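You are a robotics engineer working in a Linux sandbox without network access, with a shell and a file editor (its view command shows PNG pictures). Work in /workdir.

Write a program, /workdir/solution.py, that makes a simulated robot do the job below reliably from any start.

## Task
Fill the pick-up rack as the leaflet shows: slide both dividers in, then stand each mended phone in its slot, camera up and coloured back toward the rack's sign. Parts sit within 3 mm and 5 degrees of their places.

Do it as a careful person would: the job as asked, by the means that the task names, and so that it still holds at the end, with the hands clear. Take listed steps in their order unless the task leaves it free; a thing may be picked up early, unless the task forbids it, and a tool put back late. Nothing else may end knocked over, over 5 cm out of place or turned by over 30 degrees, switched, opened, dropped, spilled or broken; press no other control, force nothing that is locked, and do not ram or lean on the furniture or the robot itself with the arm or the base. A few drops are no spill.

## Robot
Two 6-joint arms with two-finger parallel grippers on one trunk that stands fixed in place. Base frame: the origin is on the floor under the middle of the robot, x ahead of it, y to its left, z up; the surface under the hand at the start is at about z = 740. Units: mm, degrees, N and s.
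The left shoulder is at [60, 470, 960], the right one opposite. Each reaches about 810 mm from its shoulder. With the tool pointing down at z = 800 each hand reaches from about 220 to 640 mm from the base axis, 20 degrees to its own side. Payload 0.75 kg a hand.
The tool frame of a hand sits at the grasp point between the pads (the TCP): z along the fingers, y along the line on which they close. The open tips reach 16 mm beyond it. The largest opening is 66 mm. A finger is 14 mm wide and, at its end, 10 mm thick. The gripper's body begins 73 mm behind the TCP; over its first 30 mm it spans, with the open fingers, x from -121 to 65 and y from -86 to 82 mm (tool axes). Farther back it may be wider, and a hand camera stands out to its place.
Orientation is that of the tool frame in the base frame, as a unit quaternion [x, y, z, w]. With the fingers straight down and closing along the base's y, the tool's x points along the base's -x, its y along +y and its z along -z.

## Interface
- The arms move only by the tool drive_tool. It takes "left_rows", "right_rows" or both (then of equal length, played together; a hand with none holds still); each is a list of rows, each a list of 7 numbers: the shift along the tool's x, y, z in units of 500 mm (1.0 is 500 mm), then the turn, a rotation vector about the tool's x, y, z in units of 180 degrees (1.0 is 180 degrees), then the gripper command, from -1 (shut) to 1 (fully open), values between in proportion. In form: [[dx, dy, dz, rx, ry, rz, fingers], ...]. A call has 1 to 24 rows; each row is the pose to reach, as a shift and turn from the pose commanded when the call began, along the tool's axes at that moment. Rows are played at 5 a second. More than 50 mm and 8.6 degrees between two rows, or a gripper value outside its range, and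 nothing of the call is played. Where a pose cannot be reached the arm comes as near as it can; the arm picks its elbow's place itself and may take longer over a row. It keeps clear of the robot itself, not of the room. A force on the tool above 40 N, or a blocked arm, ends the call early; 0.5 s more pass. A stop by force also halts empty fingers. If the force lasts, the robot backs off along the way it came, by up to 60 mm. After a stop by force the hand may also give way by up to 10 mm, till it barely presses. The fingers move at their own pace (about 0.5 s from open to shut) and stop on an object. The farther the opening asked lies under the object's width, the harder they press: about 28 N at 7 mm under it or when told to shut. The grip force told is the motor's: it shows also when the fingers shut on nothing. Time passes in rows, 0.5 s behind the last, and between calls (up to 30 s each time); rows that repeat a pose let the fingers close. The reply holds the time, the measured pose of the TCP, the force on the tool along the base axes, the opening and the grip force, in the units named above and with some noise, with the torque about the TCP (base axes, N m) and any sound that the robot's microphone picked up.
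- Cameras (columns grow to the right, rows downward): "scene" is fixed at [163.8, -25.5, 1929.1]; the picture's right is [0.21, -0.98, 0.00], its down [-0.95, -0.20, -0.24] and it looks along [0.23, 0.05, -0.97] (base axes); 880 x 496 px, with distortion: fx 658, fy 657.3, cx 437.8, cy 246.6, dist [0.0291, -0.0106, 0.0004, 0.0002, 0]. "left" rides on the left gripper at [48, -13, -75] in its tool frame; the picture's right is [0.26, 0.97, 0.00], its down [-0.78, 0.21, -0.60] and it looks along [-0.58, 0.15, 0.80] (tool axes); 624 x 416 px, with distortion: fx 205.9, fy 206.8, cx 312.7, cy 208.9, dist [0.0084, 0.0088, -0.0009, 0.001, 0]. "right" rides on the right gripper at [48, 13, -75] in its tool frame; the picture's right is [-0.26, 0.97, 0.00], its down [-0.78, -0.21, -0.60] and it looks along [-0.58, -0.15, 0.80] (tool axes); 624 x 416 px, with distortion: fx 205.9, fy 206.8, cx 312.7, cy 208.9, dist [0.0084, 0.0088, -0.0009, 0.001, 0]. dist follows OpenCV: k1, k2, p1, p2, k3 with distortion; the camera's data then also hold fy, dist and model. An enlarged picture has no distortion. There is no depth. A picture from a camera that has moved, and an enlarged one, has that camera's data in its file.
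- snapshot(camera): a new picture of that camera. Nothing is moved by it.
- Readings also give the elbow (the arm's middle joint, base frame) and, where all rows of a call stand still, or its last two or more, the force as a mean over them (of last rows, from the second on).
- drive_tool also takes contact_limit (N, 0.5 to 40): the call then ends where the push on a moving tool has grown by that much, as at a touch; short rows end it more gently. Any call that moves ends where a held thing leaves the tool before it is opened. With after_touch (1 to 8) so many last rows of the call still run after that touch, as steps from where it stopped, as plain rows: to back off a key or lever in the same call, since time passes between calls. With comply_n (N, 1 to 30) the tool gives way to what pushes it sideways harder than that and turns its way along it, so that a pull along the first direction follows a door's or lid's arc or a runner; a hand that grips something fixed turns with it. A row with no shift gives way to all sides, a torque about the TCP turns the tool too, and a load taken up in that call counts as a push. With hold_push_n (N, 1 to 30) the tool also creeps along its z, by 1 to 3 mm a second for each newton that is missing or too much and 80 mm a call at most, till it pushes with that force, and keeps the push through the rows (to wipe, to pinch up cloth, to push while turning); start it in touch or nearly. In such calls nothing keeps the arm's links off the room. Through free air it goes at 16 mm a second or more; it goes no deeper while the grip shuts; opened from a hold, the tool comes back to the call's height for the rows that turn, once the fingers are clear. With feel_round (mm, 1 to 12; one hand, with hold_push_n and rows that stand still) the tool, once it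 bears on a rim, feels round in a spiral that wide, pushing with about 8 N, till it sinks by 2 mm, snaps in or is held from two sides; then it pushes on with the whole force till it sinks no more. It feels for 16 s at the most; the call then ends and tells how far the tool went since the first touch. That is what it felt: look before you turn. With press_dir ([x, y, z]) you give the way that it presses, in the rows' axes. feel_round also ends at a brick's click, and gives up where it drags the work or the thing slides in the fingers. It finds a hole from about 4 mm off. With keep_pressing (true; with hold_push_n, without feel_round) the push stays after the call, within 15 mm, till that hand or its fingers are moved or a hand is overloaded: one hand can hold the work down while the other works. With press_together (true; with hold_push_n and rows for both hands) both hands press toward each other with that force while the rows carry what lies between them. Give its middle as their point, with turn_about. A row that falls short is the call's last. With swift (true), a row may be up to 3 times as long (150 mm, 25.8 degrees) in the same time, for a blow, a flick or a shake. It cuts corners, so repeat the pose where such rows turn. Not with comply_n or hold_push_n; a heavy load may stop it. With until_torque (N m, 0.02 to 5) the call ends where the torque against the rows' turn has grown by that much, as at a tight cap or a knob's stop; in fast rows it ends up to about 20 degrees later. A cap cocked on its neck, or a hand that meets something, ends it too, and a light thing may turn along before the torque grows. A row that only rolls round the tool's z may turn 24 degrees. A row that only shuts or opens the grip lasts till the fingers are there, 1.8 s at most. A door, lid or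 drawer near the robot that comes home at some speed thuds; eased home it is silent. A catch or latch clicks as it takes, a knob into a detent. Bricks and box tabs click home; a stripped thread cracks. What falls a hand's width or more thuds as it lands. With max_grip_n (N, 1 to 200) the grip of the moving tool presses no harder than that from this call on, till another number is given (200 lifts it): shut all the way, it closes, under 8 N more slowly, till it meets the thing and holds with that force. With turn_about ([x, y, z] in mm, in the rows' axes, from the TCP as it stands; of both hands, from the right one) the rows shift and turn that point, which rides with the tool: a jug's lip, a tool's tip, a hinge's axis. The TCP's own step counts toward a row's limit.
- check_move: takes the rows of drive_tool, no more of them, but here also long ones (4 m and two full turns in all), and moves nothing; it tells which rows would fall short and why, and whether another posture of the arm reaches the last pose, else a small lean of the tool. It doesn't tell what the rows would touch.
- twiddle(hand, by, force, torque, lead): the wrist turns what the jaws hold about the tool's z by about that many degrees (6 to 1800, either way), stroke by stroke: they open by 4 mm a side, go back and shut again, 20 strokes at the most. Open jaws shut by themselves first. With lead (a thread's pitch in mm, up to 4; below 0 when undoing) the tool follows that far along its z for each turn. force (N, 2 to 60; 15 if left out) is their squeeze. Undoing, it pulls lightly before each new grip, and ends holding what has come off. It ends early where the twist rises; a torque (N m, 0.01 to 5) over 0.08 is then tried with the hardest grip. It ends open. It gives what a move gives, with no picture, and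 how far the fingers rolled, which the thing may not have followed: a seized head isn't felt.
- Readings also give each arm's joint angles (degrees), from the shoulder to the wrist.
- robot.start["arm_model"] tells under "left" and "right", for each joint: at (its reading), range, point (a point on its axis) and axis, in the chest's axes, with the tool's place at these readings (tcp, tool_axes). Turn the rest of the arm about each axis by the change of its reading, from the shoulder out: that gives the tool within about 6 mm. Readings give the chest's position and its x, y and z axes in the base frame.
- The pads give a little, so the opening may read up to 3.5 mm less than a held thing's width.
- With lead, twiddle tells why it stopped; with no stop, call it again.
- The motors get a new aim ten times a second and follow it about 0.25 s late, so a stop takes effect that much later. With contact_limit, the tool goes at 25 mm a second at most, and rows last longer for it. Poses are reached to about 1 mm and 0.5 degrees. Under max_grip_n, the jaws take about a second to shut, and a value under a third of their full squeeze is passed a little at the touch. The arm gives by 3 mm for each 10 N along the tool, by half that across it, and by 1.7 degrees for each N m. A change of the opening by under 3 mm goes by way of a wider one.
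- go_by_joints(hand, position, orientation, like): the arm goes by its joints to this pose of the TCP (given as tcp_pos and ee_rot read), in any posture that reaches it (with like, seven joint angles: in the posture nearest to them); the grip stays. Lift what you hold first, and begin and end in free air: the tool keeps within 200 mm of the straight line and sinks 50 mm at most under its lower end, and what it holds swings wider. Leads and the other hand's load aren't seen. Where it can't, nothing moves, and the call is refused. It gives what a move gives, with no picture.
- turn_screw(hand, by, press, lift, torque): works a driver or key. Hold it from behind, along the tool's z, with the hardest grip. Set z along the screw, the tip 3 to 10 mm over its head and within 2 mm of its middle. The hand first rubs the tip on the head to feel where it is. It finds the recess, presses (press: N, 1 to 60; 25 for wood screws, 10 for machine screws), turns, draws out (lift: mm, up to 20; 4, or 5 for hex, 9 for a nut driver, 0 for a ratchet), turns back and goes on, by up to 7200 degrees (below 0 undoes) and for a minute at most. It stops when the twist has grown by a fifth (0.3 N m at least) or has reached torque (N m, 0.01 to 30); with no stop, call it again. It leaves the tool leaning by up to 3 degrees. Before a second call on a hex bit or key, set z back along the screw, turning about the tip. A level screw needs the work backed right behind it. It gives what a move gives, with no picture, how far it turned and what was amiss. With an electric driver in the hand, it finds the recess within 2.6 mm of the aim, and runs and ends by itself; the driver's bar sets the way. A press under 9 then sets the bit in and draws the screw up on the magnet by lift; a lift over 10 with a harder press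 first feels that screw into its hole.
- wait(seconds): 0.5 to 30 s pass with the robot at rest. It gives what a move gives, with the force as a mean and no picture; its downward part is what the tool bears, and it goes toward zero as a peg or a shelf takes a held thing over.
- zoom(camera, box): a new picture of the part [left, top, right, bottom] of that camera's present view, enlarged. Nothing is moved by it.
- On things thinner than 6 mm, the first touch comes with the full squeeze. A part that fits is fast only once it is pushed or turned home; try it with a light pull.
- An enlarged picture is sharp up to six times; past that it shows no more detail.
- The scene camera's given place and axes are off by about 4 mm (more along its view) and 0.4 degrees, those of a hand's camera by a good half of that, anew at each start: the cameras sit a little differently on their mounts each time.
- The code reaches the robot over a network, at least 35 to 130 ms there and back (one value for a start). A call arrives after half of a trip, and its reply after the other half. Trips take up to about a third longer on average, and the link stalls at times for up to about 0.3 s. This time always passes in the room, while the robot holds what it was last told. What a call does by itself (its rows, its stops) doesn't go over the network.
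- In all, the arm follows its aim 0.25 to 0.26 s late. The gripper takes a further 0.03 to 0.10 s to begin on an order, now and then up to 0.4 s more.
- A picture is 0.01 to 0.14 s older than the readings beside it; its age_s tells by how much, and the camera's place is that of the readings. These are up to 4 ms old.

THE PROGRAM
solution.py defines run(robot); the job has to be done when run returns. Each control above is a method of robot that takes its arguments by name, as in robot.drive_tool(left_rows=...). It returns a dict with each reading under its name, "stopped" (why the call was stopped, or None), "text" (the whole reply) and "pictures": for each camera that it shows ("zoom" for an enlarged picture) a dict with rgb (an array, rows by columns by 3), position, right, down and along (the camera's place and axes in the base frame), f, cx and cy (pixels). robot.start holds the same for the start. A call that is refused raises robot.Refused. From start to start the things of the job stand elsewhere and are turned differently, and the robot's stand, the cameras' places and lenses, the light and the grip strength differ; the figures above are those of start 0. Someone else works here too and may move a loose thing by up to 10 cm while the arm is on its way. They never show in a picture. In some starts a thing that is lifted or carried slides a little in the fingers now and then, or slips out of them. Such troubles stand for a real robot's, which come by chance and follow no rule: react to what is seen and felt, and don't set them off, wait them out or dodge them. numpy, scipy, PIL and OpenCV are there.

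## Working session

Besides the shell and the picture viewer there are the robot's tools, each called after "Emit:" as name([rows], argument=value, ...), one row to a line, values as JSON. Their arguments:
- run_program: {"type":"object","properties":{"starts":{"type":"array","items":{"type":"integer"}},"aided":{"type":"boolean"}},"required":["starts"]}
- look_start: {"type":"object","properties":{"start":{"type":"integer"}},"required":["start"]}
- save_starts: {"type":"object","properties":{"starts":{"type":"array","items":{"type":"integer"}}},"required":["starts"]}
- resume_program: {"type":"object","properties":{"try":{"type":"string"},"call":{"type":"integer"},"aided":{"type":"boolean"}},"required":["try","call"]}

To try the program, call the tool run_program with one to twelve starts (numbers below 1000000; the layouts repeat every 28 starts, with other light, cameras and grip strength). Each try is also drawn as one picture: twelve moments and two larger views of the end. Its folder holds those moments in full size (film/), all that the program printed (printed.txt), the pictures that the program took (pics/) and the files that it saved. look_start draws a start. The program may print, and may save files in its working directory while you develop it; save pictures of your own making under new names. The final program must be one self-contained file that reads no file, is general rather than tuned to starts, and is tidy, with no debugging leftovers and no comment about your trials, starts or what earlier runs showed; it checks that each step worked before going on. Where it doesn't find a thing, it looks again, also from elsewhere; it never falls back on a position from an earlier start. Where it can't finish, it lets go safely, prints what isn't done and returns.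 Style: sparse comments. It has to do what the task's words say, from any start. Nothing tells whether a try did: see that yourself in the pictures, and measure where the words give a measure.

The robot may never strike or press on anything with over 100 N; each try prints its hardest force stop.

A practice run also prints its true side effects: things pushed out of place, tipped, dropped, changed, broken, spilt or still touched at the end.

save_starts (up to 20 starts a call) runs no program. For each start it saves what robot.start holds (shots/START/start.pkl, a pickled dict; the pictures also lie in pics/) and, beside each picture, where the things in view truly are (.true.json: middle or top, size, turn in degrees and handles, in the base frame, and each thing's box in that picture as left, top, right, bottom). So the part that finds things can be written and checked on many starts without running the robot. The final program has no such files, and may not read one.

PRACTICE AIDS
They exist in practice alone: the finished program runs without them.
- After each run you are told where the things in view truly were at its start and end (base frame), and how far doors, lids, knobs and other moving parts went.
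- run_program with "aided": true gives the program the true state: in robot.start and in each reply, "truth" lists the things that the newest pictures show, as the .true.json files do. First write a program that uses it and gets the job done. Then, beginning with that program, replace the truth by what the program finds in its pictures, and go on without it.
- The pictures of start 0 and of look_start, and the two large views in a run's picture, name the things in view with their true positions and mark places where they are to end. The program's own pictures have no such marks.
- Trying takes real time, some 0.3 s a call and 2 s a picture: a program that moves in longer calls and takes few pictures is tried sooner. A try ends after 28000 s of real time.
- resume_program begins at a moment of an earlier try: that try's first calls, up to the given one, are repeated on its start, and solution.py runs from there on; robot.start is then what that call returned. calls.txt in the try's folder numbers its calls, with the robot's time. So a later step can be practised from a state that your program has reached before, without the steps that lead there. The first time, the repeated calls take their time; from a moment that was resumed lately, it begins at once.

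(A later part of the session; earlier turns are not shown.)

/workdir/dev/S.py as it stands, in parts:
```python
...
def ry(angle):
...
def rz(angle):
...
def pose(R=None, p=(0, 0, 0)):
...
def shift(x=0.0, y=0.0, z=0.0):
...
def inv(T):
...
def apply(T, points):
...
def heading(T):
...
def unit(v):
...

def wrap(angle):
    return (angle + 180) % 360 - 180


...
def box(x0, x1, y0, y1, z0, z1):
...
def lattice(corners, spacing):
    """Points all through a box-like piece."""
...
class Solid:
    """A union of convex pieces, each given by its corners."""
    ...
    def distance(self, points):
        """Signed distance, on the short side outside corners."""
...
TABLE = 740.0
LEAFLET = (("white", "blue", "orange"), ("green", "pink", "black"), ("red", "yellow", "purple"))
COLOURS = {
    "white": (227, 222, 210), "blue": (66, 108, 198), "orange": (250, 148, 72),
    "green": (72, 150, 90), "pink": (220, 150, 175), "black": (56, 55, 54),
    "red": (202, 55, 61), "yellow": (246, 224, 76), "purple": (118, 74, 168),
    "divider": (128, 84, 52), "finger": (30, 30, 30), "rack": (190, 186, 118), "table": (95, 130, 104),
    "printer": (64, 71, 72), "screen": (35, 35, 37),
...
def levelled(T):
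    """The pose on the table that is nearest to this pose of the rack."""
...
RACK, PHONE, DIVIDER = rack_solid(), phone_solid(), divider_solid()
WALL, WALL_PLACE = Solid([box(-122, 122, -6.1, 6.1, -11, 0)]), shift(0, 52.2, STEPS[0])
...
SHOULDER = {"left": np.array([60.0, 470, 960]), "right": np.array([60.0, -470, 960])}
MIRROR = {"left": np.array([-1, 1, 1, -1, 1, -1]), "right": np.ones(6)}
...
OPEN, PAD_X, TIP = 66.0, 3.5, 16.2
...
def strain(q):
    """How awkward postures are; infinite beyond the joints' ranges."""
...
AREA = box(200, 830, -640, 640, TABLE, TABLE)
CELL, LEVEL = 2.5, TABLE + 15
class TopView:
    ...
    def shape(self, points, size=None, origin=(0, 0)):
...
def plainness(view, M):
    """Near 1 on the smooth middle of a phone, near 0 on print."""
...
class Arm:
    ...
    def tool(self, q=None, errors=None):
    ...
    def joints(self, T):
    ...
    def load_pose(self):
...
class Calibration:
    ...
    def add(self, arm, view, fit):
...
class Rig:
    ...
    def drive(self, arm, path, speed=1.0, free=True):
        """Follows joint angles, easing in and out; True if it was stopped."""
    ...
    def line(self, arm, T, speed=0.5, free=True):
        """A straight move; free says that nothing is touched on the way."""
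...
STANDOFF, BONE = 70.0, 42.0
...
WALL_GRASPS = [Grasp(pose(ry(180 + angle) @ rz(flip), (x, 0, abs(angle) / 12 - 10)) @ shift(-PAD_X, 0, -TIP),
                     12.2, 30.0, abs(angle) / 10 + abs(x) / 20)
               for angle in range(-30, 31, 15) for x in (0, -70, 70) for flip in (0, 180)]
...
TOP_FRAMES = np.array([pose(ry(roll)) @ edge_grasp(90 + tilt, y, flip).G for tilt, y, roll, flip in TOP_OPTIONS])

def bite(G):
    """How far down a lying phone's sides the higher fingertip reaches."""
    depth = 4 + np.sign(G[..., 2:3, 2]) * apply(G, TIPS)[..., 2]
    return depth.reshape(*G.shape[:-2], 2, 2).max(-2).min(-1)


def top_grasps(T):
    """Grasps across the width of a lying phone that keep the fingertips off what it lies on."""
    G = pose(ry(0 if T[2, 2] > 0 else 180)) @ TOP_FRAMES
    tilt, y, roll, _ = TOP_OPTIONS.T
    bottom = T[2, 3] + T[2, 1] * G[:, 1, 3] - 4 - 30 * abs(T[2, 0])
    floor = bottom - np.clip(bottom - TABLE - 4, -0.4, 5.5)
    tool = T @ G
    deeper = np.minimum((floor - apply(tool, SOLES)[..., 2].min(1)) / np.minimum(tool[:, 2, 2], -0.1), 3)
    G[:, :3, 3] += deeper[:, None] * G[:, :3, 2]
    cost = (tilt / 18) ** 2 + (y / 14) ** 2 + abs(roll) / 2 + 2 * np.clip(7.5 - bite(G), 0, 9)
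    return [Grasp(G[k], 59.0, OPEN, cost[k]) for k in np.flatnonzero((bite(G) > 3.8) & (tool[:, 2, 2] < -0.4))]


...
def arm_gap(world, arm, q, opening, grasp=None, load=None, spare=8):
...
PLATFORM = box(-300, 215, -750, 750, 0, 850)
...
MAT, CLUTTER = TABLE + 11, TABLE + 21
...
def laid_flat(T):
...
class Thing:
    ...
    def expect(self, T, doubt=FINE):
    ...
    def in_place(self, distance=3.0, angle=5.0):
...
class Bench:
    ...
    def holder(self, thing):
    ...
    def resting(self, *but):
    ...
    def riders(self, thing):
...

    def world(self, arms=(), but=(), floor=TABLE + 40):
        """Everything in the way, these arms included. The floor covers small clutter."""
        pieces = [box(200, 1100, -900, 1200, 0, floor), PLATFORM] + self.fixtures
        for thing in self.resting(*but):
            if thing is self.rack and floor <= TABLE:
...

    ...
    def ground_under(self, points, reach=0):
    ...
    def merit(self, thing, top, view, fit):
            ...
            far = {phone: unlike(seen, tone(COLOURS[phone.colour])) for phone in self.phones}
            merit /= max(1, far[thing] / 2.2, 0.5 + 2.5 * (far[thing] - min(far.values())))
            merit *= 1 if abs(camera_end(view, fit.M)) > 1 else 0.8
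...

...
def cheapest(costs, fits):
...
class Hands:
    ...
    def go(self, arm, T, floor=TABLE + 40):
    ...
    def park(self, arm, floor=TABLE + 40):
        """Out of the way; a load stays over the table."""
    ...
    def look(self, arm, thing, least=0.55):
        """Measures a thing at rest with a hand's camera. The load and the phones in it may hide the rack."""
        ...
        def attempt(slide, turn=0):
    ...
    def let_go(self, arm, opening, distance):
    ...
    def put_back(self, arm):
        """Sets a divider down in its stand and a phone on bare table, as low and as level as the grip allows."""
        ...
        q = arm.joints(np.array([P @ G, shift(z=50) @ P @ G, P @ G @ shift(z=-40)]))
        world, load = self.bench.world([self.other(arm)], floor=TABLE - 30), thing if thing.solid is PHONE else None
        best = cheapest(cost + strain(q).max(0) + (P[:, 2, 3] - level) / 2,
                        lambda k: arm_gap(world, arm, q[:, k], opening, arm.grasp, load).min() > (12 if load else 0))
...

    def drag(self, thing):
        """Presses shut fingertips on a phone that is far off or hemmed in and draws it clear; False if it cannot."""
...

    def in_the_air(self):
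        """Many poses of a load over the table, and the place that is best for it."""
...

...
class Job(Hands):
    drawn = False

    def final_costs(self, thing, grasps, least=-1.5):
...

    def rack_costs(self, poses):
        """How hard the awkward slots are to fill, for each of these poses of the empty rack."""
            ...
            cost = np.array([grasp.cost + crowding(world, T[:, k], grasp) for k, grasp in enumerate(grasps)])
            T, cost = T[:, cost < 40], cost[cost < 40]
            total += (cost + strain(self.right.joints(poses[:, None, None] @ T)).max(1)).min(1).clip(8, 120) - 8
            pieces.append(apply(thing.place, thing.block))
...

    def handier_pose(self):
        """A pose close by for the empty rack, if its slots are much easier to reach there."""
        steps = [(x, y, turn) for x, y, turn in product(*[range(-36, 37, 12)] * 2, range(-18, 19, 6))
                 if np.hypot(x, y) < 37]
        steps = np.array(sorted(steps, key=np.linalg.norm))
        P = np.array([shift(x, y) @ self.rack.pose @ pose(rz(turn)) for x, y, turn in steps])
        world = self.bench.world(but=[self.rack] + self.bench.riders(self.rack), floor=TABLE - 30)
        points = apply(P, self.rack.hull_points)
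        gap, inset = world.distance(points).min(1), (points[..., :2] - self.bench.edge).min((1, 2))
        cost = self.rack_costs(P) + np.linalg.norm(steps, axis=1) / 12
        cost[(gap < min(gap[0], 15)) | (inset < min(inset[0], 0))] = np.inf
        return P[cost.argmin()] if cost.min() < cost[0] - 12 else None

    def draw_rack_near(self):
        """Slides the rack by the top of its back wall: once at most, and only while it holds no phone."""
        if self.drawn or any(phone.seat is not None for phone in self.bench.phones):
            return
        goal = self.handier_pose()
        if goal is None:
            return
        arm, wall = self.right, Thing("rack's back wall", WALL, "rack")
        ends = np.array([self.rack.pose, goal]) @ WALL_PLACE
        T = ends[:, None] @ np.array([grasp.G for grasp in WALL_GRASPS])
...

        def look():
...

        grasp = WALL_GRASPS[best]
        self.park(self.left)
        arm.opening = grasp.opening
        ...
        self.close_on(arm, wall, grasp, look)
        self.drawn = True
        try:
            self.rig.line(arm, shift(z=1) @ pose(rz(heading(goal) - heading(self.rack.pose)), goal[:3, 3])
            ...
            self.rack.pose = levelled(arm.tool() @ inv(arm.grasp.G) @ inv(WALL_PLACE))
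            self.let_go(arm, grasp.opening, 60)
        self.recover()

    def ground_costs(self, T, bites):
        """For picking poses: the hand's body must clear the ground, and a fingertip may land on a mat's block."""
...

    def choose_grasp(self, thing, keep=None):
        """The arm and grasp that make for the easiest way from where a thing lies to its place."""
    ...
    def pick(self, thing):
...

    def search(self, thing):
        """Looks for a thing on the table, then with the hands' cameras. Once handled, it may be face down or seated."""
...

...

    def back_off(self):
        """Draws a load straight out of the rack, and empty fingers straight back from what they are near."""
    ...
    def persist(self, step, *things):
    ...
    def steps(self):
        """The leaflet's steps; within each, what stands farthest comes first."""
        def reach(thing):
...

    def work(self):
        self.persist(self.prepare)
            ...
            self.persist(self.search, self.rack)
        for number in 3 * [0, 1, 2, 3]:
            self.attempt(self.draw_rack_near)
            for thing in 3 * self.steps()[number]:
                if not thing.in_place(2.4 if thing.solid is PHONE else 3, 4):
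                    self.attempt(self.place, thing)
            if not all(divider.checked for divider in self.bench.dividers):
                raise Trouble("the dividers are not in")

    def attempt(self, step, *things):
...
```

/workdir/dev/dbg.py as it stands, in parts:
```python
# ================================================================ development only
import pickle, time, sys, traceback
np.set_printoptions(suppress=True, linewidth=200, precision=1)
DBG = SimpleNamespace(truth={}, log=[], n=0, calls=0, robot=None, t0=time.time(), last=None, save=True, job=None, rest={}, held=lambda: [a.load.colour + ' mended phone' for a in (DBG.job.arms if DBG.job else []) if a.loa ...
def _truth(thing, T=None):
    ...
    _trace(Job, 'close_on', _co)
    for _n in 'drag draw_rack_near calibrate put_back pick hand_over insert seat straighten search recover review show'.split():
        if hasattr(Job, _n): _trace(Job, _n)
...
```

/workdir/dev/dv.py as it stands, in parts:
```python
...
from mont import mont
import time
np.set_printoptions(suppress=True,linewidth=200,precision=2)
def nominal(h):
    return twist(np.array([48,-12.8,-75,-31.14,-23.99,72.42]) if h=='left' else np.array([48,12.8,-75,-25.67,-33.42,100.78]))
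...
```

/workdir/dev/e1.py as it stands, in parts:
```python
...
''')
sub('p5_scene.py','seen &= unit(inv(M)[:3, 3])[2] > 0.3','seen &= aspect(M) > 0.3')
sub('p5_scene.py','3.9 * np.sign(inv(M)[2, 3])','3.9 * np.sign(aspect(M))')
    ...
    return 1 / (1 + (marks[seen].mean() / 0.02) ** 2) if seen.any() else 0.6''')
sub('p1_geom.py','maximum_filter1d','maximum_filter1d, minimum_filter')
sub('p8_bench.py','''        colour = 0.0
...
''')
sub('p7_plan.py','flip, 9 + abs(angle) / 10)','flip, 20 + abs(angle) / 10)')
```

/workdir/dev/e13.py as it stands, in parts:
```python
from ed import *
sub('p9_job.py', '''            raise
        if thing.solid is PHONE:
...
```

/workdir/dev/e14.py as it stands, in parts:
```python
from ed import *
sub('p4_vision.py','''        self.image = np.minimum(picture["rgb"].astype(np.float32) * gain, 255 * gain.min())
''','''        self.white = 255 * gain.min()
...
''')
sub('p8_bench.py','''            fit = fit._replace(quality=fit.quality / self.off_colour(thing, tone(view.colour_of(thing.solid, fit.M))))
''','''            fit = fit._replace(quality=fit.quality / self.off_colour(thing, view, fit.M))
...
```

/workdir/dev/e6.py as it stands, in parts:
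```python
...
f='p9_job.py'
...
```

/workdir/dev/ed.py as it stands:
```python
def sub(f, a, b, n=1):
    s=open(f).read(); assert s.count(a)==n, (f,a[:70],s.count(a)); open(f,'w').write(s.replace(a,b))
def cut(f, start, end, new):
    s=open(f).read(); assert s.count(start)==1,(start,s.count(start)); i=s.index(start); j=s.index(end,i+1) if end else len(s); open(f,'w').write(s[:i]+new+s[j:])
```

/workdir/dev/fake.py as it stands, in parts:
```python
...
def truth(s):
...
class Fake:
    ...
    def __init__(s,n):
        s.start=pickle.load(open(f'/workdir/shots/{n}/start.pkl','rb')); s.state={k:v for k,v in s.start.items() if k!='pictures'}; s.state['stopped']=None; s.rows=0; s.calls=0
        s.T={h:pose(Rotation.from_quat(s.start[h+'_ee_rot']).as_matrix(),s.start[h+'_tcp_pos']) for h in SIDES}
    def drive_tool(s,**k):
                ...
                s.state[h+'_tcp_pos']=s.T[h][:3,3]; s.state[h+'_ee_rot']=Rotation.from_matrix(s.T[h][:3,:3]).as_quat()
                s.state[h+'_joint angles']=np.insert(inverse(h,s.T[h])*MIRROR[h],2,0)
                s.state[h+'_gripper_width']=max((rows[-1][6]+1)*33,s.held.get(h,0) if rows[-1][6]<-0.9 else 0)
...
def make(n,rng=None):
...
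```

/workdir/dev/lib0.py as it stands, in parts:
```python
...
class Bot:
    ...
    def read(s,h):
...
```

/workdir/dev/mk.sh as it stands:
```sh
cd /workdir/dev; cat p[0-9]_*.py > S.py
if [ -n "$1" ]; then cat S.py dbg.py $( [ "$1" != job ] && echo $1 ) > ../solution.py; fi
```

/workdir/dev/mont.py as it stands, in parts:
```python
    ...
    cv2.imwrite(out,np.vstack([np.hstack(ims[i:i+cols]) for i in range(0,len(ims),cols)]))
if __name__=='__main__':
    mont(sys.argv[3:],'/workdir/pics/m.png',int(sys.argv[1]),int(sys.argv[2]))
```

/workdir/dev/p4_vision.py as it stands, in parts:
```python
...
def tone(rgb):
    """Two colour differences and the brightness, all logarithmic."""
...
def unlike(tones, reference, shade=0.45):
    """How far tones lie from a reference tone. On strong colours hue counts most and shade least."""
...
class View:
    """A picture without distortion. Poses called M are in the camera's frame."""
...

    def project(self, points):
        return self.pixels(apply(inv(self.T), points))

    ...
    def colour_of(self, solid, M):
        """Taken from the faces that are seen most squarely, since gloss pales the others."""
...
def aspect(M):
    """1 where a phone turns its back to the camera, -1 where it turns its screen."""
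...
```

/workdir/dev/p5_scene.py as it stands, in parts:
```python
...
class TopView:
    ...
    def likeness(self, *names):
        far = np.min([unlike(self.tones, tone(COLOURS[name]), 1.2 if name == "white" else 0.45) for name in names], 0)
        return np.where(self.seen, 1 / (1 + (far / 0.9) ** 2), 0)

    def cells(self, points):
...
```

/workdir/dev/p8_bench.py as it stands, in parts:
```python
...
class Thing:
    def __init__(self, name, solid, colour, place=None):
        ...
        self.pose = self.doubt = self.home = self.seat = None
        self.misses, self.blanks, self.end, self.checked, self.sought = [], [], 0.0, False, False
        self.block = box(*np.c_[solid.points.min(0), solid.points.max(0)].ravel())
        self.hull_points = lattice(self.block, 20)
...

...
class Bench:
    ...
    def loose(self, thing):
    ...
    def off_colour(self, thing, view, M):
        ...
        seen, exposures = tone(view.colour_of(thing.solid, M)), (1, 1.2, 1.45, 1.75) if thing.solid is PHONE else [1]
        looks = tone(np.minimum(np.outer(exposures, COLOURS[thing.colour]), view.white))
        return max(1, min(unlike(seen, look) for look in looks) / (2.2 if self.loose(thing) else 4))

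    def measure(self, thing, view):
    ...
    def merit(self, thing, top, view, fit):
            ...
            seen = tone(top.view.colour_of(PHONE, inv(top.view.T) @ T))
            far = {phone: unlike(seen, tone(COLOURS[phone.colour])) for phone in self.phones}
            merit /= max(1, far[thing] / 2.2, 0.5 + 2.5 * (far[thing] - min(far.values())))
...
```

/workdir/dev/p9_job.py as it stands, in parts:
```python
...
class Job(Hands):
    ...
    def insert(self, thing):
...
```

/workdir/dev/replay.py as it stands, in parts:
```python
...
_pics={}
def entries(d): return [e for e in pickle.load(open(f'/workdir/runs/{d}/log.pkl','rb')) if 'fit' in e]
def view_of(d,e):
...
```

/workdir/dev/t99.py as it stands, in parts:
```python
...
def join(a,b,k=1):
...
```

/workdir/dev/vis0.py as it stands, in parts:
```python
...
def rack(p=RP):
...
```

```bash
cd /workdir/dev; cat > t118.py <<'E'
from replay import *
import replay,sys
NAME={v:k for k,v in COLOURS.items()}
phones=sum(LEAFLET,())
for d in sys.argv[1:]:
    E=entries(d); view_of(d,E[0]); pics=replay._pics[d]; n=0; bad=[]; low=[]
    for e in E:
        if not(isinstance(e['kind'],str) and e['kind']=='P'): continue
        M,q=e['fit'][:2]; c=NAME[tuple(e['args'][-1])]; T=e['T']@M
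        if q<0.7 or aspect(M)<0 or T[2,3]>775: continue
        v=view_of(d,e); seen=tone(v.colour_of(PHONE,M))
        if plainness(v,M)<0.5: continue
        far=min(unlike(seen,l) for l in tone(np.minimum(np.outer((1,1.2,1.45,1.75),COLOURS[c]),v.white)))
        n+=1
        if far>1.9: low.append((e['n'],e['camera'],c,round(float(far),1)))
        if e['camera']!='scene': continue
        ov=[p for p in pics if p[0]<=e['call'] and p[2]['f']<1300 and abs(p[2]['position'][2]-e['told'][2,3])<1]
        if not ov or e['call']-ov[-1][0]>30: continue
        j=dict(ov[-1][2]); j['rgb']=cv2.imread(ov[-1][1]+'.png')[:,:,::-1]; o=View(j,e['gain']); o.T=e['T']; o.blockers=[]
        s=tone(o.colour_of(PHONE,inv(o.T)@T)); f={k:float(unlike(s,tone(COLOURS[k]))) for k in phones}
        k=max(1,f[c]/2.2,0.5+2.5*(f[c]-min(f.values())))
        other=min(max(1,f[x]/2.2,0.5+2.5*(f[x]-min(f.values()))) for x in phones if x!=c)
        if k>1.05 or other<1.6: bad.append((e['n'],c,round(f[c],1),round(k,1),min(f,key=f.get),round(other,1)))
    print(d,n,'lenient fails',low[:12],'\n    identity',bad[:12],flush=True)
E
OMP_NUM_THREADS=1 python3 t118.py $(cd ../runs; ls -d 028_*) > /tmp/a.txt 2>&1 & OMP_NUM_THREADS=1 python3 t118.py $(cd ../runs; ls -d 027_*) > /tmp/b.txt 2>&1; wait; cat /tmp/a.txt /tmp/b.txt | cut -c1-420
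```

```text
028_start14 45 lenient fails [] 
    identity [(6, 'orange', 1.1, 1, 'orange', 1.5), (45, 'orange', 1.1, 1, 'orange', 1.5)]
028_start15 52 lenient fails [] 
    identity []
028_start16 50 lenient fails [] 
    identity []
028_start17 52 lenient fails [] 
    identity []
028_start18 54 lenient fails [] 
    identity []
028_start19 51 lenient fails [] 
    identity []
028_start20 85 lenient fails [] 
    identity []
028_start21 53 lenient fails [] 
    identity []
028_start22 69 lenient fails [] 
    identity []
028_start23 178 lenient fails [] 
    identity []
028_start24 332 lenient fails [] 
    identity [(15, 'pink', 1.1, 1, 'pink', 1), (74, 'pink', 1.1, 1, 'pink', 1), (1553, 'pink', 1.1, 1, 'pink', 1), (1557, 'pink', 1.1, 1, 'pink', 1)]
028_start25 44 lenient fails [] 
    identity []
027_start56 120 lenient fails [] 
    identity []
027_start57 43 lenient fails [] 
    identity []
027_start59 55 lenient fails [] 
    identity []
027_start60 51 lenient fails [] 
    identity [(7, 'orange', 1.4, 1, 'orange', 1.1), (9, 'pink', 1.0, 1, 'pink', 1.3), (42, 'orange', 1.4, 1, 'orange', 1.1), (44, 'pink', 1.0, 1, 'pink', 1.2)]
027_start62 50 lenient fails [] 
    identity []
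027_start63 52 lenient fails [] 
    identity []
027_start64 52 lenient fails [] 
    identity []
027_start65 43 lenient fails [] 
    identity []
027_start67 59 lenient fails [] 
    identity [(8, 'pink', 1.1, 1, 'pink', 1), (46, 'pink', 1.1, 1, 'pink', 1), (122, 'pink', 1.1, 1, 'pink', 1)]
027_start68 94 lenient fails [] 
    identity []
027_start69 43 lenient fails [] 
    identity []
027_start86 56 lenient fails [] 
    identity []
```

```bash
cd /workdir/dev; cat > t119.py <<'E'
from replay import *
import replay,sys,glob,os
NAME={v:k for k,v in COLOURS.items()}
phones=sum(LEAFLET,()); out=[]
for d in sorted(os.path.basename(p) for p in glob.glob('../runs/02[678]_*')):
    try: E=entries(d); view_of(d,E[0])
    except Exception as x: continue
    pics=replay._pics[d]; done=set()
    for e in E:
        if not(isinstance(e['kind'],str) and e['kind']=='P') or e['camera']!='scene': continue
        M,q=e['fit'][:2]; c=NAME[tuple(e['args'][-1])]; T=e['T']@M
        if q<0.8 or aspect(M)<0 or T[2,3]>775 or c in done: continue
        ov=[p for p in pics if p[0]<=e['call'] and p[2]['f']<1300 and abs(p[2]['position'][2]-e['told'][2,3])<1]
        if not ov or e['call']-ov[-1][0]>30: continue
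        done.add(c)
        j=dict(ov[-1][2]); j['rgb']=cv2.imread(ov[-1][1]+'.png')[:,:,::-1]; o=View(j,e['gain']); o.T=e['T']; o.blockers=[]
        out.append((d,c,o.colour_of(PHONE,inv(o.T)@T),float(o.white)))
pickle.dump(out,open('overview_colours.pkl','wb'))
rows=[]
for d,c,col,w in out:
    f={k:float(unlike(tone(col),tone(COLOURS[k]))) for k in phones}; o=min((k for k in f if k!=c),key=f.get)
    rows.append((round(f[o]-f[c],2),d,c,col.round(),round(w),round(f[c],1),o))
for r in sorted(rows,key=lambda r:r[0])[:16]: print(*r)
for c in phones: 
    A=np.array([col for d,k,col,w in out if k==c]); print(c,len(A),np.median(A,0).round(),A.min(0).round(),A.max(0).round(),COLOURS[c])
E
OMP_NUM_THREADS=1 python3 t119.py
```

```text
0.04 027_start67 pink [191. 159. 170.] 197 1.1 white
0.07 028_start24 pink [197. 164. 176.] 197 1.1 white
0.26 027_start60 orange [193. 161. 107.] 193 1.4 yellow
0.31 027_start60 pink [193. 158. 171.] 193 1.0 white
0.41 028_start14 orange [192. 153.  96.] 192 1.1 yellow
0.58 027_start65 pink [194. 154. 165.] 194 0.8 white
0.58 028_start24 orange [197. 140.  67.] 197 0.6 yellow
0.6 027_start63 orange [199. 152.  91.] 199 0.9 yellow
0.61 027_start67 orange [191. 148.  95.] 197 1.1 yellow
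0.87 027_start62 pink [204. 157. 168.] 204 0.7 white
0.87 027_start69 orange [203. 149.  92.] 209 0.8 yellow
0.95 028_start14 yellow [192. 192. 107.] 192 1.2 orange
0.97 028_start15 orange [215. 156. 103.] 216 1.0 yellow
0.98 028_start25 orange [201. 141.  79.] 201 0.6 yellow
1.0 027_start69 yellow [203. 209. 120.] 209 1.4 orange
1.04 028_start19 black [29. 34. 30.] 262 1.1 white
white 24 [224. 224. 208.] [191. 192. 192.] [239. 239. 234.] (227, 222, 210)
blue 23 [ 61.  99. 177.] [ 47.  85. 166.] [ 99. 126. 187.] (66, 108, 198)
orange 23 [224. 141.  73.] [191. 128.  48.] [245. 162. 107.] (250, 148, 72)
green 22 [ 71. 144.  85.] [ 57. 130.  70.] [ 94. 161. 104.] (72, 150, 90)
pink 24 [205. 151. 165.] [189. 140. 151.] [229. 164. 176.] (220, 150, 175)
black 13 [41. 40. 39.] [29. 34. 30.] [46. 47. 44.] (56, 55, 54)
red 24 [189.  56.  57.] [176.  41.  44.] [215.  89.  87.] (202, 55, 61)
yellow 24 [226. 208.  70.] [191. 192.  37.] [245. 226. 120.] (246, 224, 76)
purple 23 [124.  84. 167.] [112.  73. 150.] [147. 111. 188.] (118, 74, 168)
```

```bash
cd /workdir/dev; cat > e15.py <<'E'
from ed import *
sub('p4_vision.py','''    def project(self, points):''','''    def tone_of(self, colour, exposure=1):
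        """How a colour shows in this picture, whose brightest values are cut off."""
        return tone(np.minimum(np.multiply(COLOURS[colour], exposure), self.white))

    def project(self, points):''')
sub('p8_bench.py','''        looks = tone(np.minimum(np.outer(exposures, COLOURS[thing.colour]), view.white))
        return max(1, min(unlike(seen, look) for look in looks) / (2.2 if self.loose(thing) else 4))
''','''        far = min(unlike(seen, view.tone_of(thing.colour, exposure)) for exposure in exposures)
        return max(1, far / (2.2 if self.loose(thing) else 4))
''')
sub('p8_bench.py','unlike(seen, tone(COLOURS[phone.colour]))','unlike(seen, top.view.tone_of(phone.colour))')
sub('p5_scene.py','''        far = np.min([unlike(self.tones, tone(COLOURS[name]), 1.2 if name == "white" else 0.45) for name in names], 0)
        return np.where(self.seen, 1 / (1 + (far / 0.9) ** 2), 0)
''','''        far = [unlike(self.tones, self.view.tone_of(name), 1.2 if name == "white" else 0.45) for name in names]
        return np.where(self.seen, 1 / (1 + (np.min(far, 0) / 0.9) ** 2), 0)
''')
E
python3 e15.py; sh mk.sh; cat > t120.py <<'E'
from dv import *
import pickle
phones=sum(LEAFLET,()); rows=[]
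for d,c,col,w in pickle.load(open('overview_colours.pkl','rb')):
    f={k:float(unlike(tone(col),tone(np.minimum(COLOURS[k],w)))) for k in phones}; o=min((k for k in f if k!=c),key=f.get)
    rows.append((round(f[o]-f[c],2),d,c,col.round(),round(w),round(f[c],1),o))
for r in sorted(rows,key=lambda r:r[0])[:12]: print(*r)
print(sorted(rows,key=lambda r:-r[5])[:4])
E
python3 t120.py
```

```text
0.49 028_start14 yellow [192. 192. 107.] 192 0.8 orange
0.5 027_start67 pink [191. 159. 170.] 197 0.7 white
0.57 028_start24 pink [197. 164. 176.] 197 0.7 white
0.64 027_start63 yellow [199. 199. 107.] 199 0.8 orange
0.66 027_start60 orange [193. 161. 107.] 193 0.9 yellow
0.71 027_start69 yellow [203. 209. 120.] 209 1.1 orange
0.74 027_start60 pink [193. 158. 171.] 193 0.6 white
0.75 027_start65 pink [194. 154. 165.] 194 0.8 white
0.85 027_start67 yellow [191. 197.  99.] 197 0.6 orange
0.86 028_start14 orange [192. 153.  96.] 192 0.7 yellow
0.92 028_start25 yellow [201. 201.  94.] 201 0.4 orange
0.98 027_start60 yellow [193. 193.  60.] 193 0.4 orange
[(0.71, '027_start69', 'yellow', array([203., 209., 120.], dtype=float32), 209, 1.1, 'orange'), (1.04, '028_start19', 'black', array([29., 34., 30.], dtype=float32), 262, 1.1, 'white'), (2.95, '028_start14', 'blue', array([ 99., 126., 182.], dtype=float32), 192, 1.0, 'white'), (0.99, '028_start14', 'pink', array([189., 141., 153.], dtype=float32), 192, 1.0, 'white')]
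```

```bash
cd /workdir/dev; cat > e16.py <<'E'
from ed import *
sub('p8_bench.py','0.5 + 2.5 * (far[thing] - min(far.values()))','0.7 + 3 * (far[thing] - min(far.values()))')
sub('p8_bench.py','''    def world(self, arms=(), but=(), floor=TABLE + 40):
        """Everything in the way, these arms included. The floor covers small clutter."""
        pieces = [box(200, 1100, -900, 1200, 0, floor), PLATFORM] + self.fixtures
''','''    def world(self, arms=(), but=(), floor=TABLE + 40, filled=False):
        """Everything in the way, these arms included, with the rack as it is or filled. The floor covers clutter."""
        pieces = [box(200, 1100, -900, 1200, 0, floor), PLATFORM] + self.fixtures
        if filled and self.rack.pose is not None:
            pieces += [apply(self.rack.pose @ thing.place, thing.block) for thing in self.phones + self.dividers]
''')
sub('p7_plan.py','''

def bite(G):''','''PRESS_OPTIONS = np.random.default_rng(0).uniform(-1, 1, (2500, 4)) * [16, 48, 180, 50]
PRESSES = np.array([pose(rz(turn) @ ry(180 - lean), (x, y, 4)) @ shift(-PAD_X - np.copysign(4, lean), 0, -TIP)
                    for x, y, turn, lean in PRESS_OPTIONS])


def upper_face(T):
    return pose(ry(0 if T[2, 2] > 0 else 180))


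def bite(G):''')
sub('p7_plan.py','G = pose(ry(0 if T[2, 2] > 0 else 180)) @ TOP_FRAMES','G = upper_face(T) @ TOP_FRAMES')
sub('p9_job.py','''        world, load = self.bench.world([self.other(arm)], floor=TABLE - 30), thing if thing.solid is PHONE else None
''','''        load = thing if thing.solid is PHONE else None
        world = self.bench.world([self.other(arm)], floor=TABLE - 30, filled=bool(load))
''')
s=open('p9_job.py').read()
i=s.index('    def ground_costs('); j=s.index('    def choose_grasp(')
ground=s[i:j]; open('p9_job.py','w').write(s[:i]+s[j:])
cut('p9_job.py','    def drag(self, thing):','    def in_the_air(',ground+'''    def easiest_pick(self, arm, thing, world, P, costs):
        """Which of these poses of a lying phone, each with its cost, is best to pick it up from; None if none."""
        grasps = top_grasps(thing.pose)
        G = np.array([grasp.G for grasp in grasps]).reshape(-1, 4, 4)
        costs = costs[:, None] + [grasp.cost for grasp in grasps] + self.ground_costs(thing.pose @ G, bite(G))
        q = arm.joints(P[:, None] @ np.array([G, G @ shift(z=-STANDOFF)])[:, None]).reshape(2, -1, 6)
        best = cheapest(costs.ravel() + strain(q).max(0), lambda k: arm_gap(world, arm, q[:, k], OPEN).min() > 3)
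        return None if best is None else best // len(G)

    def hemmed_in(self, thing, filled):
        """Whether neither hand can get at a loose phone, with the rack as it is or filled."""
        if thing.pose is None or not self.bench.loose(thing):
            return False
        world = self.bench.world(but=filter(self.bench.loose, self.bench.phones), floor=TABLE - 30, filled=filled)
        return all(self.easiest_pick(arm, thing, world, thing.pose[None], np.zeros(1)) is None for arm in self.arms)

    def drag_goal(self, arm, thing, world):
        """The straight move over bare table after which a phone is easiest to pick up, or None."""
        lengths = np.arange(12, 260, 12)
        moves = np.array([[pose(p=length * rz(angle)[:, 0]) for length in lengths] for angle in range(0, 360, 8)])
        P = moves @ thing.pose
        points, gap = apply(P, thing.hull_points), world.distance(apply(thing.pose, thing.hull_points)).min()
        raised = (self.bench.ground_under(points) > TABLE) & (PHONE.distance(apply(inv(thing.pose), points)) > 8)
        squeeze = (min(gap, 10) - world.distance(points).min(-1)).clip(0)
        cost = np.where(squeeze < 9, 2 * squeeze + 60 * raised.mean(-1), np.inf)
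        cost = np.maximum.accumulate(cost, 1) + lengths / 15 + self.rng.uniform(0, 4, (len(P), 1))
        free = (cost < np.inf) & (lengths > 30) & (P[..., :2, 3] > self.bench.edge + 50).all(-1)
        best = self.easiest_pick(arm, thing, world, P[free], cost[free])
        return None if best is None else moves[free][best, :3, 3]

    def plan_drag(self, arm, thing):
        """Where the fingertips press on a phone and how far they can take it toward its goal, or None."""
        world = self.bench.world(but=[thing], floor=TABLE - 30)
        goal, T = self.drag_goal(arm, thing, world), thing.pose @ upper_face(thing.pose) @ PRESSES
        for length in () if goal is None else np.geomspace(np.linalg.norm(goal), 25, 5):
            way = np.outer(np.linspace(0, length, 4), unit(goal))
            q = arm.joints(np.array([pose(p=p) @ T for p in [*way, *(way[[0, -1]] + [0, 0, 40])]]))
            best = cheapest(strain(q).max(0) + abs(PRESS_OPTIONS) @ [0.15, 0.06, 0, 0.1],
                            lambda k: arm_gap(world, arm, q[:, k], 0).min() > 0)
            if best is not None:
                return T[best], way[-1]
        return None

    def drag(self, thing):
        """Presses shut fingertips on a phone that is far off or hemmed in and draws it clear; False if it cannot."""
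        arm = min(self.arms, key=lambda arm: np.linalg.norm(thing.pose[:3, 3] - SHOULDER[arm.side]))
        plan, planned = self.plan_drag(arm, thing), thing.pose
        if plan is None:
            return False
        T, move = plan
        self.park(self.other(arm))
        arm.opening, thing.misses = 0, []
        self.go(arm, shift(z=40) @ T)
        self.look(arm, thing)
        T = shift(*(thing.pose - planned)[:3, 3]) @ T
        thing.expect(None)
        # Led by this much at the shoulder alone, the soft arm presses straight down with a few newtons.
        path = arm.joints(np.array([pose(p=p) @ T for p in np.linspace(0 * move, move, 20)])) + [0, 1.3, 0, 0, 0, 0]
        try:
            for height in 20, 6:
                self.rig.line(arm, shift(z=height) @ T, 0.3, free=False)
            if not self.rig.drive(arm, path[:1], 0.15, free=False):
                self.rig.drive(arm, path, 0.15, free=False)
        finally:
            self.rig.line(arm, shift(z=45) @ arm.tool(), 0.3, free=False)
        return True

''')
sub('p9_job.py','but=filter(self.bench.loose, self.bench.phones), floor','but=[*filter(self.bench.loose, self.bench.phones)], floor')
sub('p9_job.py','''    drawn = False
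''','''    slid = np.zeros(3)
''')
sub('p9_job.py','''            T, cost = T[:, cost < 40], cost[cost < 40]
''','''            if thing.solid is DIVIDER and thing.pose is not None and self.bench.loose(thing):
                picks = thing.pose @ np.array([[grasp.G @ shift(z=-back) for grasp in grasps] for back in (0, STANDOFF)])
                cost += strain(self.right.joints(picks)).max(0).clip(0, 120)
            T, cost = T[:, cost < cost.min() + 60], cost[cost < cost.min() + 60]
''')
cut('p9_job.py','    def handier_pose(','        arm, wall = self.right','''    def handier_pose(self):
        """A pose for the empty rack close to where it stood, if its slots or the phones are much easier to reach."""
        out = unit((self.rack.pose[:3, 3] - SHOULDER["right"]) * [1, 1, 0])
        offsets = [np.zeros(2)] + [r * (rz(angle) @ out)[:2] for r in (15, 30, 44) for angle in range(0, 360, 30)]
        totals = np.array([self.slid] + [[*offset, turn] for offset in offsets for turn in np.linspace(-25, 25, 9)])
        P = np.array([shift(x, y) @ self.rack.pose @ pose(rz(turn)) for x, y, turn in totals - self.slid])
        world = self.bench.world(but=[self.rack] + self.bench.riders(self.rack), floor=TABLE - 30)
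        points = apply(P, self.rack.hull_points)
        gap, inset = world.distance(points).min(1), (points[..., :2] - self.bench.edge).min((1, 2))
        cost = self.rack_costs(P) + (np.hypot(*totals.T[:2]) / 24) ** 3 + abs(totals[:, 2] / 15) ** 3
        for phone in self.bench.phones:
            if self.hemmed_in(phone, False):
                cost += (170 - np.linalg.norm(points - phone.pose[:3, 3], axis=2).min(1)).clip(0) / 1.2
        cost[(gap < min(gap[0], 15)) | (inset < min(inset[0], 0))] = np.inf
        return P[cost.argmin()] if cost.min() < cost[0] - 12 else None

    def draw_rack_near(self):
        """Slides the rack by the top of its back wall, but only while it holds no phone."""
        goal = None if any(phone.seat is not None for phone in self.bench.phones) else self.handier_pose()
        if goal is None:
            return
''')
cut('p9_job.py','        self.drawn = True\n','            self.let_go(arm, grasp.opening, 60)','''        before = self.rack.pose
        try:
            self.rig.line(arm, shift(z=1) @ shift(*step[:2]) @ before @ pose(rz(step[2])) @ inv(before) @ arm.tool(),
                          0.15, free=False)
        finally:
            self.rack.pose = levelled(arm.tool() @ inv(arm.grasp.G) @ inv(WALL_PLACE))
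            self.slid = self.slid + planar_step(before, self.rack.pose)
''')
sub('p9_job.py','''        grasp = WALL_GRASPS[best]
''','''        grasp, step = WALL_GRASPS[best], planar_step(self.rack.pose, goal)
''')
sub('p1_geom.py','''def wrap(angle):
    return (angle + 180) % 360 - 180
''','''def planar_step(A, B):
    return np.r_[(B - A)[:2, 3], (heading(B) - heading(A) + 180) % 360 - 180]
''')
sub('p9_job.py','''    def search(self, thing):''','''    def fetch(self, thing):
        """Moves a phone to where it can still be reached when its turn comes."""
        for _ in range(14):
            if self.bench.holder(thing):
                self.put_back(self.bench.holder(thing))
            elif thing.pose is None:
                self.search(thing)
            elif self.hemmed_in(thing, True):
                self.pick(thing)
            else:
                return

    def search(self, thing):''')
cut('p9_job.py','        for number in 3 * [0, 1, 2, 3]:','            if not all(divider.checked','''        for number in 3 * [0, 1, 2, 3]:
            for _ in range(3):
                self.do_step(number)
''')
sub('p9_job.py','''    def work(self):''','''    def do_step(self, number):
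        def undone():
            return [t for t in self.steps()[number] if not t.in_place(2.4 if t.solid is PHONE else 3, 4)]

        if undone():
            self.attempt(self.draw_rack_near)
            for phone in self.bench.phones:
                if self.hemmed_in(phone, True):
                    self.attempt(self.fetch, phone)
        for thing in undone():
            self.attempt(self.place, thing)

    def work(self):''')
sub('dbg.py',"'drag draw_rack_near","'fetch drag draw_rack_near")
sub('dbg.py',"import pickle, time, sys, traceback\n","import pickle, time, sys, traceback\ndef wrap(a): return (a + 180) % 360 - 180\n")
sub('dv.py',"import time\n","import time\ndef wrap(a): return (a + 180) % 360 - 180\n")
E
grep -n "wrap(" p[0-9]_*.py; python3 e16.py; sh mk.sh; grep -n "wrap(" S.py; awk 'length>120' S.py
```

```text
p1_geom.py:84:def wrap(angle):
                picks = thing.pose @ np.array([[grasp.G @ shift(z=-back) for grasp in grasps] for back in (0, STANDOFF)])
```

```bash
cd /workdir/dev; python3 - <<'E'
from ed import *
sub('p9_job.py','''                picks = thing.pose @ np.array([[grasp.G @ shift(z=-back) for grasp in grasps] for back in (0, STANDOFF)])
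                cost += strain(self.right.joints(picks)).max(0).clip(0, 120)
''','''                picks = [[thing.pose @ grasp.G @ shift(z=-back) for grasp in grasps] for back in (0, STANDOFF)]
                cost += strain(self.right.joints(np.array(picks))).max(0).clip(0, 120)
''')
sub('p9_job.py','''                if self.hemmed_in(phone, True):
                    self.attempt(self.fetch, phone)
''','''                if not phone.fetched and self.hemmed_in(phone, True):
                    phone.fetched = True
                    self.attempt(self.fetch, phone)
''')
sub('p8_bench.py','''        self.misses, self.blanks, self.end, self.checked, self.sought = [], [], 0.0, False, False
''','''        self.misses, self.blanks, self.end = [], [], 0.0
        self.checked = self.sought = self.fetched = False
''')
E
sh mk.sh; python3 - <<'E'
import sys; sys.path.insert(0,'/workdir/dev')
from fake import *
for t in truth(20):
    if 'mended' not in t['name'] or 'green' in t['name']: print({k:v for k,v in t.items() if k in('name','centre','size','yaw','tilt')})
E
```

```text
{'name': 'pick-up rack', 'centre': [450.0, -246.0, 788.0], 'size': [258.0, 116.0, 97.0], 'yaw': -170.0, 'tilt': 0}
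{'name': 'rack divider', 'centre': [372.0, -91.0, 796.0], 'size': [3.0, 105.0, 104.0], 'yaw': -93.0, 'tilt': 2}
{'name': 'rack divider', 'centre': [370.0, -131.0, 796.0], 'size': [3.0, 105.0, 104.0], 'yaw': -93.0, 'tilt': 2}
{'name': 'green mended phone', 'centre': [545.0, 63.0, 755.0], 'size': [59.0, 125.0, 8.0], 'yaw': 10.0, 'tilt': 0}
{'name': 'divider stand', 'centre': [371.0, -113.0, 752.0], 'size': [72.0, 70.0, 24.0], 'yaw': -93.0, 'tilt': 0}
{'name': 'short phone mat', 'centre': [422.0, 207.0, 745.0], 'size': [332.0, 128.0, 11.0], 'yaw': -89.0, 'tilt': 0}
{'name': 'long phone mat', 'centre': [582.0, 175.0, 745.0], 'size': [422.0, 128.0, 11.0], 'yaw': -90.0, 'tilt': 0}
```

```bash
cd /workdir/dev; cat > synth.py <<'E'
from fake import *
import sys,traceback,os
def sim(n,seed=None):
    """Kinematic world with drags and put-backs; with a seed, the rack and one phone stand elsewhere."""
    j,r=make(n); b=j.bench; tr=truth(n); rng=np.random.default_rng(seed); log=[]; j.log=log
    flat={t['name']:apply(pose(rz(t['yaw']),[*t['centre'][:2],740]),box(-t['size'][0]/2,t['size'][0]/2,-t['size'][1]/2,t['size'][1]/2,-5,t['size'][2])) for t in tr if 'mat' in t['name'] or 'stand' in t['name']}
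    cells=np.indices(b.ground.shape).transpose(1,2,0)*CELL+AREA[0,:2]; pts=np.dstack([cells,np.full(cells.shape[:2],741.)])
    base=np.where((pts[...,1]>450),b.ground,TABLE)
    for k,v in flat.items(): base=np.where(Solid([v]).distance(pts)<1,MAT,base)
    stray=None
    if seed is not None:
        for t in b.phones:
            if t.pose is not None and t.pose[2,3]<748 and t.pose[1,3]<-100: stray=t; t.pose=None
        others=Solid(list(flat.values())+b.fixtures+[t.points() for t in b.resting(b.rack)])
        for k in range(5000):
            P=pose(rz(rng.uniform(-180,180)),[*(b.edge+rng.uniform([135,84],[352,225])),740]); X=apply(P,lattice(box(-129,129,-58,58,2,90),12))
            if others.distance(X).min()>20 and (X[:,:2]>b.edge+5).all() and np.linalg.norm(P[:2,3]-[60,-470])<615: b.rack.expect(P); break
        stray=stray or rng.choice([t for t in b.phones if t.pose is not None]); stray.pose=None
        others=Solid(list(flat.values())+b.fixtures+[t.points() for t in b.resting()]); far=rng.random()<0.7
        for k in range(20000):
            P=pose(rz(rng.uniform(-180,180)),[*(b.edge+rng.uniform([66+200*(far and k<3000),100],[400,420])),744])
            if others.distance(apply(P,lattice(stray.block,12))).min()>(15 if k<15000 else 3) and np.linalg.norm(P[:2,3]-[60,-470])<690: stray.expect(P); break
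    true={t:t.pose for t in b.phones}
    def ground(*a):
        g=base.copy()
        for t in b.phones:
            if t.pose is not None and b.loose(t): g=np.where(PHONE.distance(apply(inv(pose(rz(heading(t.pose)),[*t.pose[:2,3],741])),pts))<1,CLUTTER,g)
        b.ground=g
    b.survey_ground=ground; ground()
    def restore(*a):
        for arm in j.arms: j.park(arm)
        for t in b.phones:
            if t.pose is None and true[t] is not None: t.expect(true[t])
        ground()
    j.search=restore; j.recover=lambda:(j.back_off(),restore())
    pd,pb,dr,ho=j.plan_drag,j.put_back,j.draw_rack_near,j.hand_over
    def plan_drag(arm,t):
        p=pd(arm,t)
        if p:
            true[t]=pose(p=p[1]*rng.uniform(.9,1)+[*rng.normal(size=2)*2,0])@t.pose; log.append('drag%d'%np.linalg.norm(p[1]))
            if (base[tuple(((apply(true[t],t.hull_points)[:,:2]-AREA[0,:2])/CELL).astype(int).clip(0,250).T*[[1],[0]]+((apply(true[t],t.hull_points)[:,:2]-AREA[0,:2])/CELL).astype(int).clip(0,510).T*[[0],[1]])]==TABLE).all(): true[t]=pose(laid_flat(true[t])[:3,:3],[*true[t][:2,3],744])
        return p
    def put_back(arm):
        t=arm.load; lg=j.let_go
        def let_go(a,*k): P=laid_flat(a.load_pose()); P[2,3]=744; true[t]=P; lg(a,*k)
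        j.let_go=let_go
        try: pb(arm); log.append('put(%d,%d)'%tuple(true[t][:2,3]))
        finally: j.let_go=lg
    def draw():
        s=j.slid.copy(); dr()
        if abs(j.slid-s).max()>0: log.append('slide%s'%j.slid.round())
    j.plan_drag,j.put_back,j.draw_rack_near=plan_drag,put_back,draw
    for a in j.arms: j.park(a,860)
    return j,r,stray
def reset(j,r):
    for a in j.arms: a.load=None; a.q=a.aim=a.joints(j.berths[a]); r.T[a.side]=j.berths[a]; r.state[a.side+'_joint angles']=np.insert(a.q*MIRROR[a.side],2,0); r.state[a.side+'_tcp_pos']=j.berths[a][:3,3]; r.state[a.side+'_ee_rot']=Rotation.from_matrix(j.berths[a][:3,:3]).as_quat()
def describe(P): d=P[:2,3]-[60,-470]; return '(%d,%d,%d r%d rel%d)'%(*P[:2,3],heading(P),np.linalg.norm(d),wrap(heading(P)-np.degrees(np.arctan2(d[1],d[0]))))
def play(n,seed,full):
    j,r,stray=sim(n,seed); t0=time.time(); log=j.log; head='%s/%s rack%s %s'%(n,seed,describe(j.rack.pose),stray.colour+describe(stray.pose) if stray and stray.pose is not None else '')
    def attempt(step,*things):
        t=things[0] if things else None
        if step==j.place and t.pose is None: t.expect(j.rack.pose@t.place); t.seat=t.place; t.checked=True; return
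        try:
            if step==j.place and not full and t is not stray and not t.fetched and j.choose_grasp(t)[0] is not None: t.expect(j.rack.pose@t.place); t.seat=t.place; t.checked=True; return
            if step==j.fetch: log.append('fetch:'+t.colour)
            j.persist(step,*things)
        except Trouble as e:
            log.append('[FAIL %s %s]'%(step.__name__,e)); reset(j,r)
            if step==j.place: t.expect(j.rack.pose@t.place); t.seat=t.place; t.checked=True
    j.attempt=attempt; S.print=lambda s,*a:log.append('{%s}'%s[14:-1]) if not log or s[14:-1] not in log[-1] else None
    for number in range(4): j.do_step(number)
    print(head,' '.join(log),'cpu',round(time.time()-t0),flush=True)
if __name__=='__main__':
    full='full' in sys.argv
    for a in sys.argv[1:]:
        if a=='full': continue
        try:
            if a[0]=='s': play(int(a[1:])%26,int(a[1:]),full)
            else: play(int(a),None,full)
        except Exception: print(a,'CRASH',traceback.format_exc()[-700:],flush=True)
E
export OMP_NUM_THREADS=1; timeout 560 python3 synth.py 20 23 16 0 1 2 3 4 5 6 7 8 9 > /tmp/a.txt 2>&1 & timeout 560 python3 synth.py 24 10 11 12 13 14 15 17 18 19 21 22 25 > /tmp/b.txt 2>&1; wait; cat /tmp/a.txt /tmp/b.txt | cut -c1-420
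```

```text
20/None rack(450,-246,-170 r449 rel160)  slide[-15. -26.   0.] fetch:purple drag109 drag71 cpu 22
23/None rack(632,-257,108 r610 rel87)  slide[-41. -16. -25.] fetch:purple put(436,-328) cpu 15
16/None rack(398,-357,-59 r356 rel-78)  fetch:purple drag95 cpu 14
0/None rack(576,-218,83 r574 rel56)  slide[-44.   2. -13.] fetch:pink put(468,268) fetch:purple put(387,384) cpu 20
1/None rack(518,-257,-64 r505 rel-88)   cpu 9
2/None rack(407,-388,-33 r356 rel-46)   cpu 14
3/None rack(512,-281,171 r489 rel148)   cpu 9
4/None rack(542,-399,24 r487 rel15)   cpu 11
5/None rack(471,-333,-56 r433 rel-74)   cpu 12
6/None rack(593,-415,-92 r535 rel-97)  slide[ -9.  11. -13.] cpu 12
7/None rack(530,-202,-5 r541 rel-34)  slide[ -0. -44.   0.] cpu 11
8/None rack(591,-259,59 r571 rel37)  slide[-41. -17.  -6.] cpu 13
9/None rack(391,-397,-41 r338 rel-53)  fetch:black put(422,307) cpu 20
24/None rack(480,-302,-92 r452 rel-113)  slide[15. -2. 25.] fetch:orange put(458,393) fetch:green drag179 cpu 32
10/None rack(494,-357,-24 r448 rel-38)   cpu 8
11/None rack(561,-438,-16 r502 rel-19)   cpu 10
12/None rack(385,-297,177 r368 rel148)   cpu 9
13/None rack(439,-276,0 r425 rel-27)  slide[-24. -37. -25.] cpu 12
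14/None rack(554,-267,-114 r534 rel-136)   cpu 9
15/None rack(580,-327,-82 r539 rel-97)  slide[-11.  10. -13.] cpu 9
17/None rack(575,-188,131 r587 rel102)  slide[-39. -21.  25.] cpu 11
18/None rack(542,-222,150 r542 rel122)  slide[-39. -20. -13.] fetch:purple put(331,-255) put(559,-22) cpu 27
19/None rack(445,-370,163 r397 rel148)   cpu 11
21/None rack(524,-339,7 r482 rel-8)  slide[ 12. -42.  13.] fetch:black put(450,323) cpu 23
22/None rack(385,-225,102 r407 rel64)   cpu 12
25/None rack(550,-342,-45 r506 rel-59)   cpu 11
```

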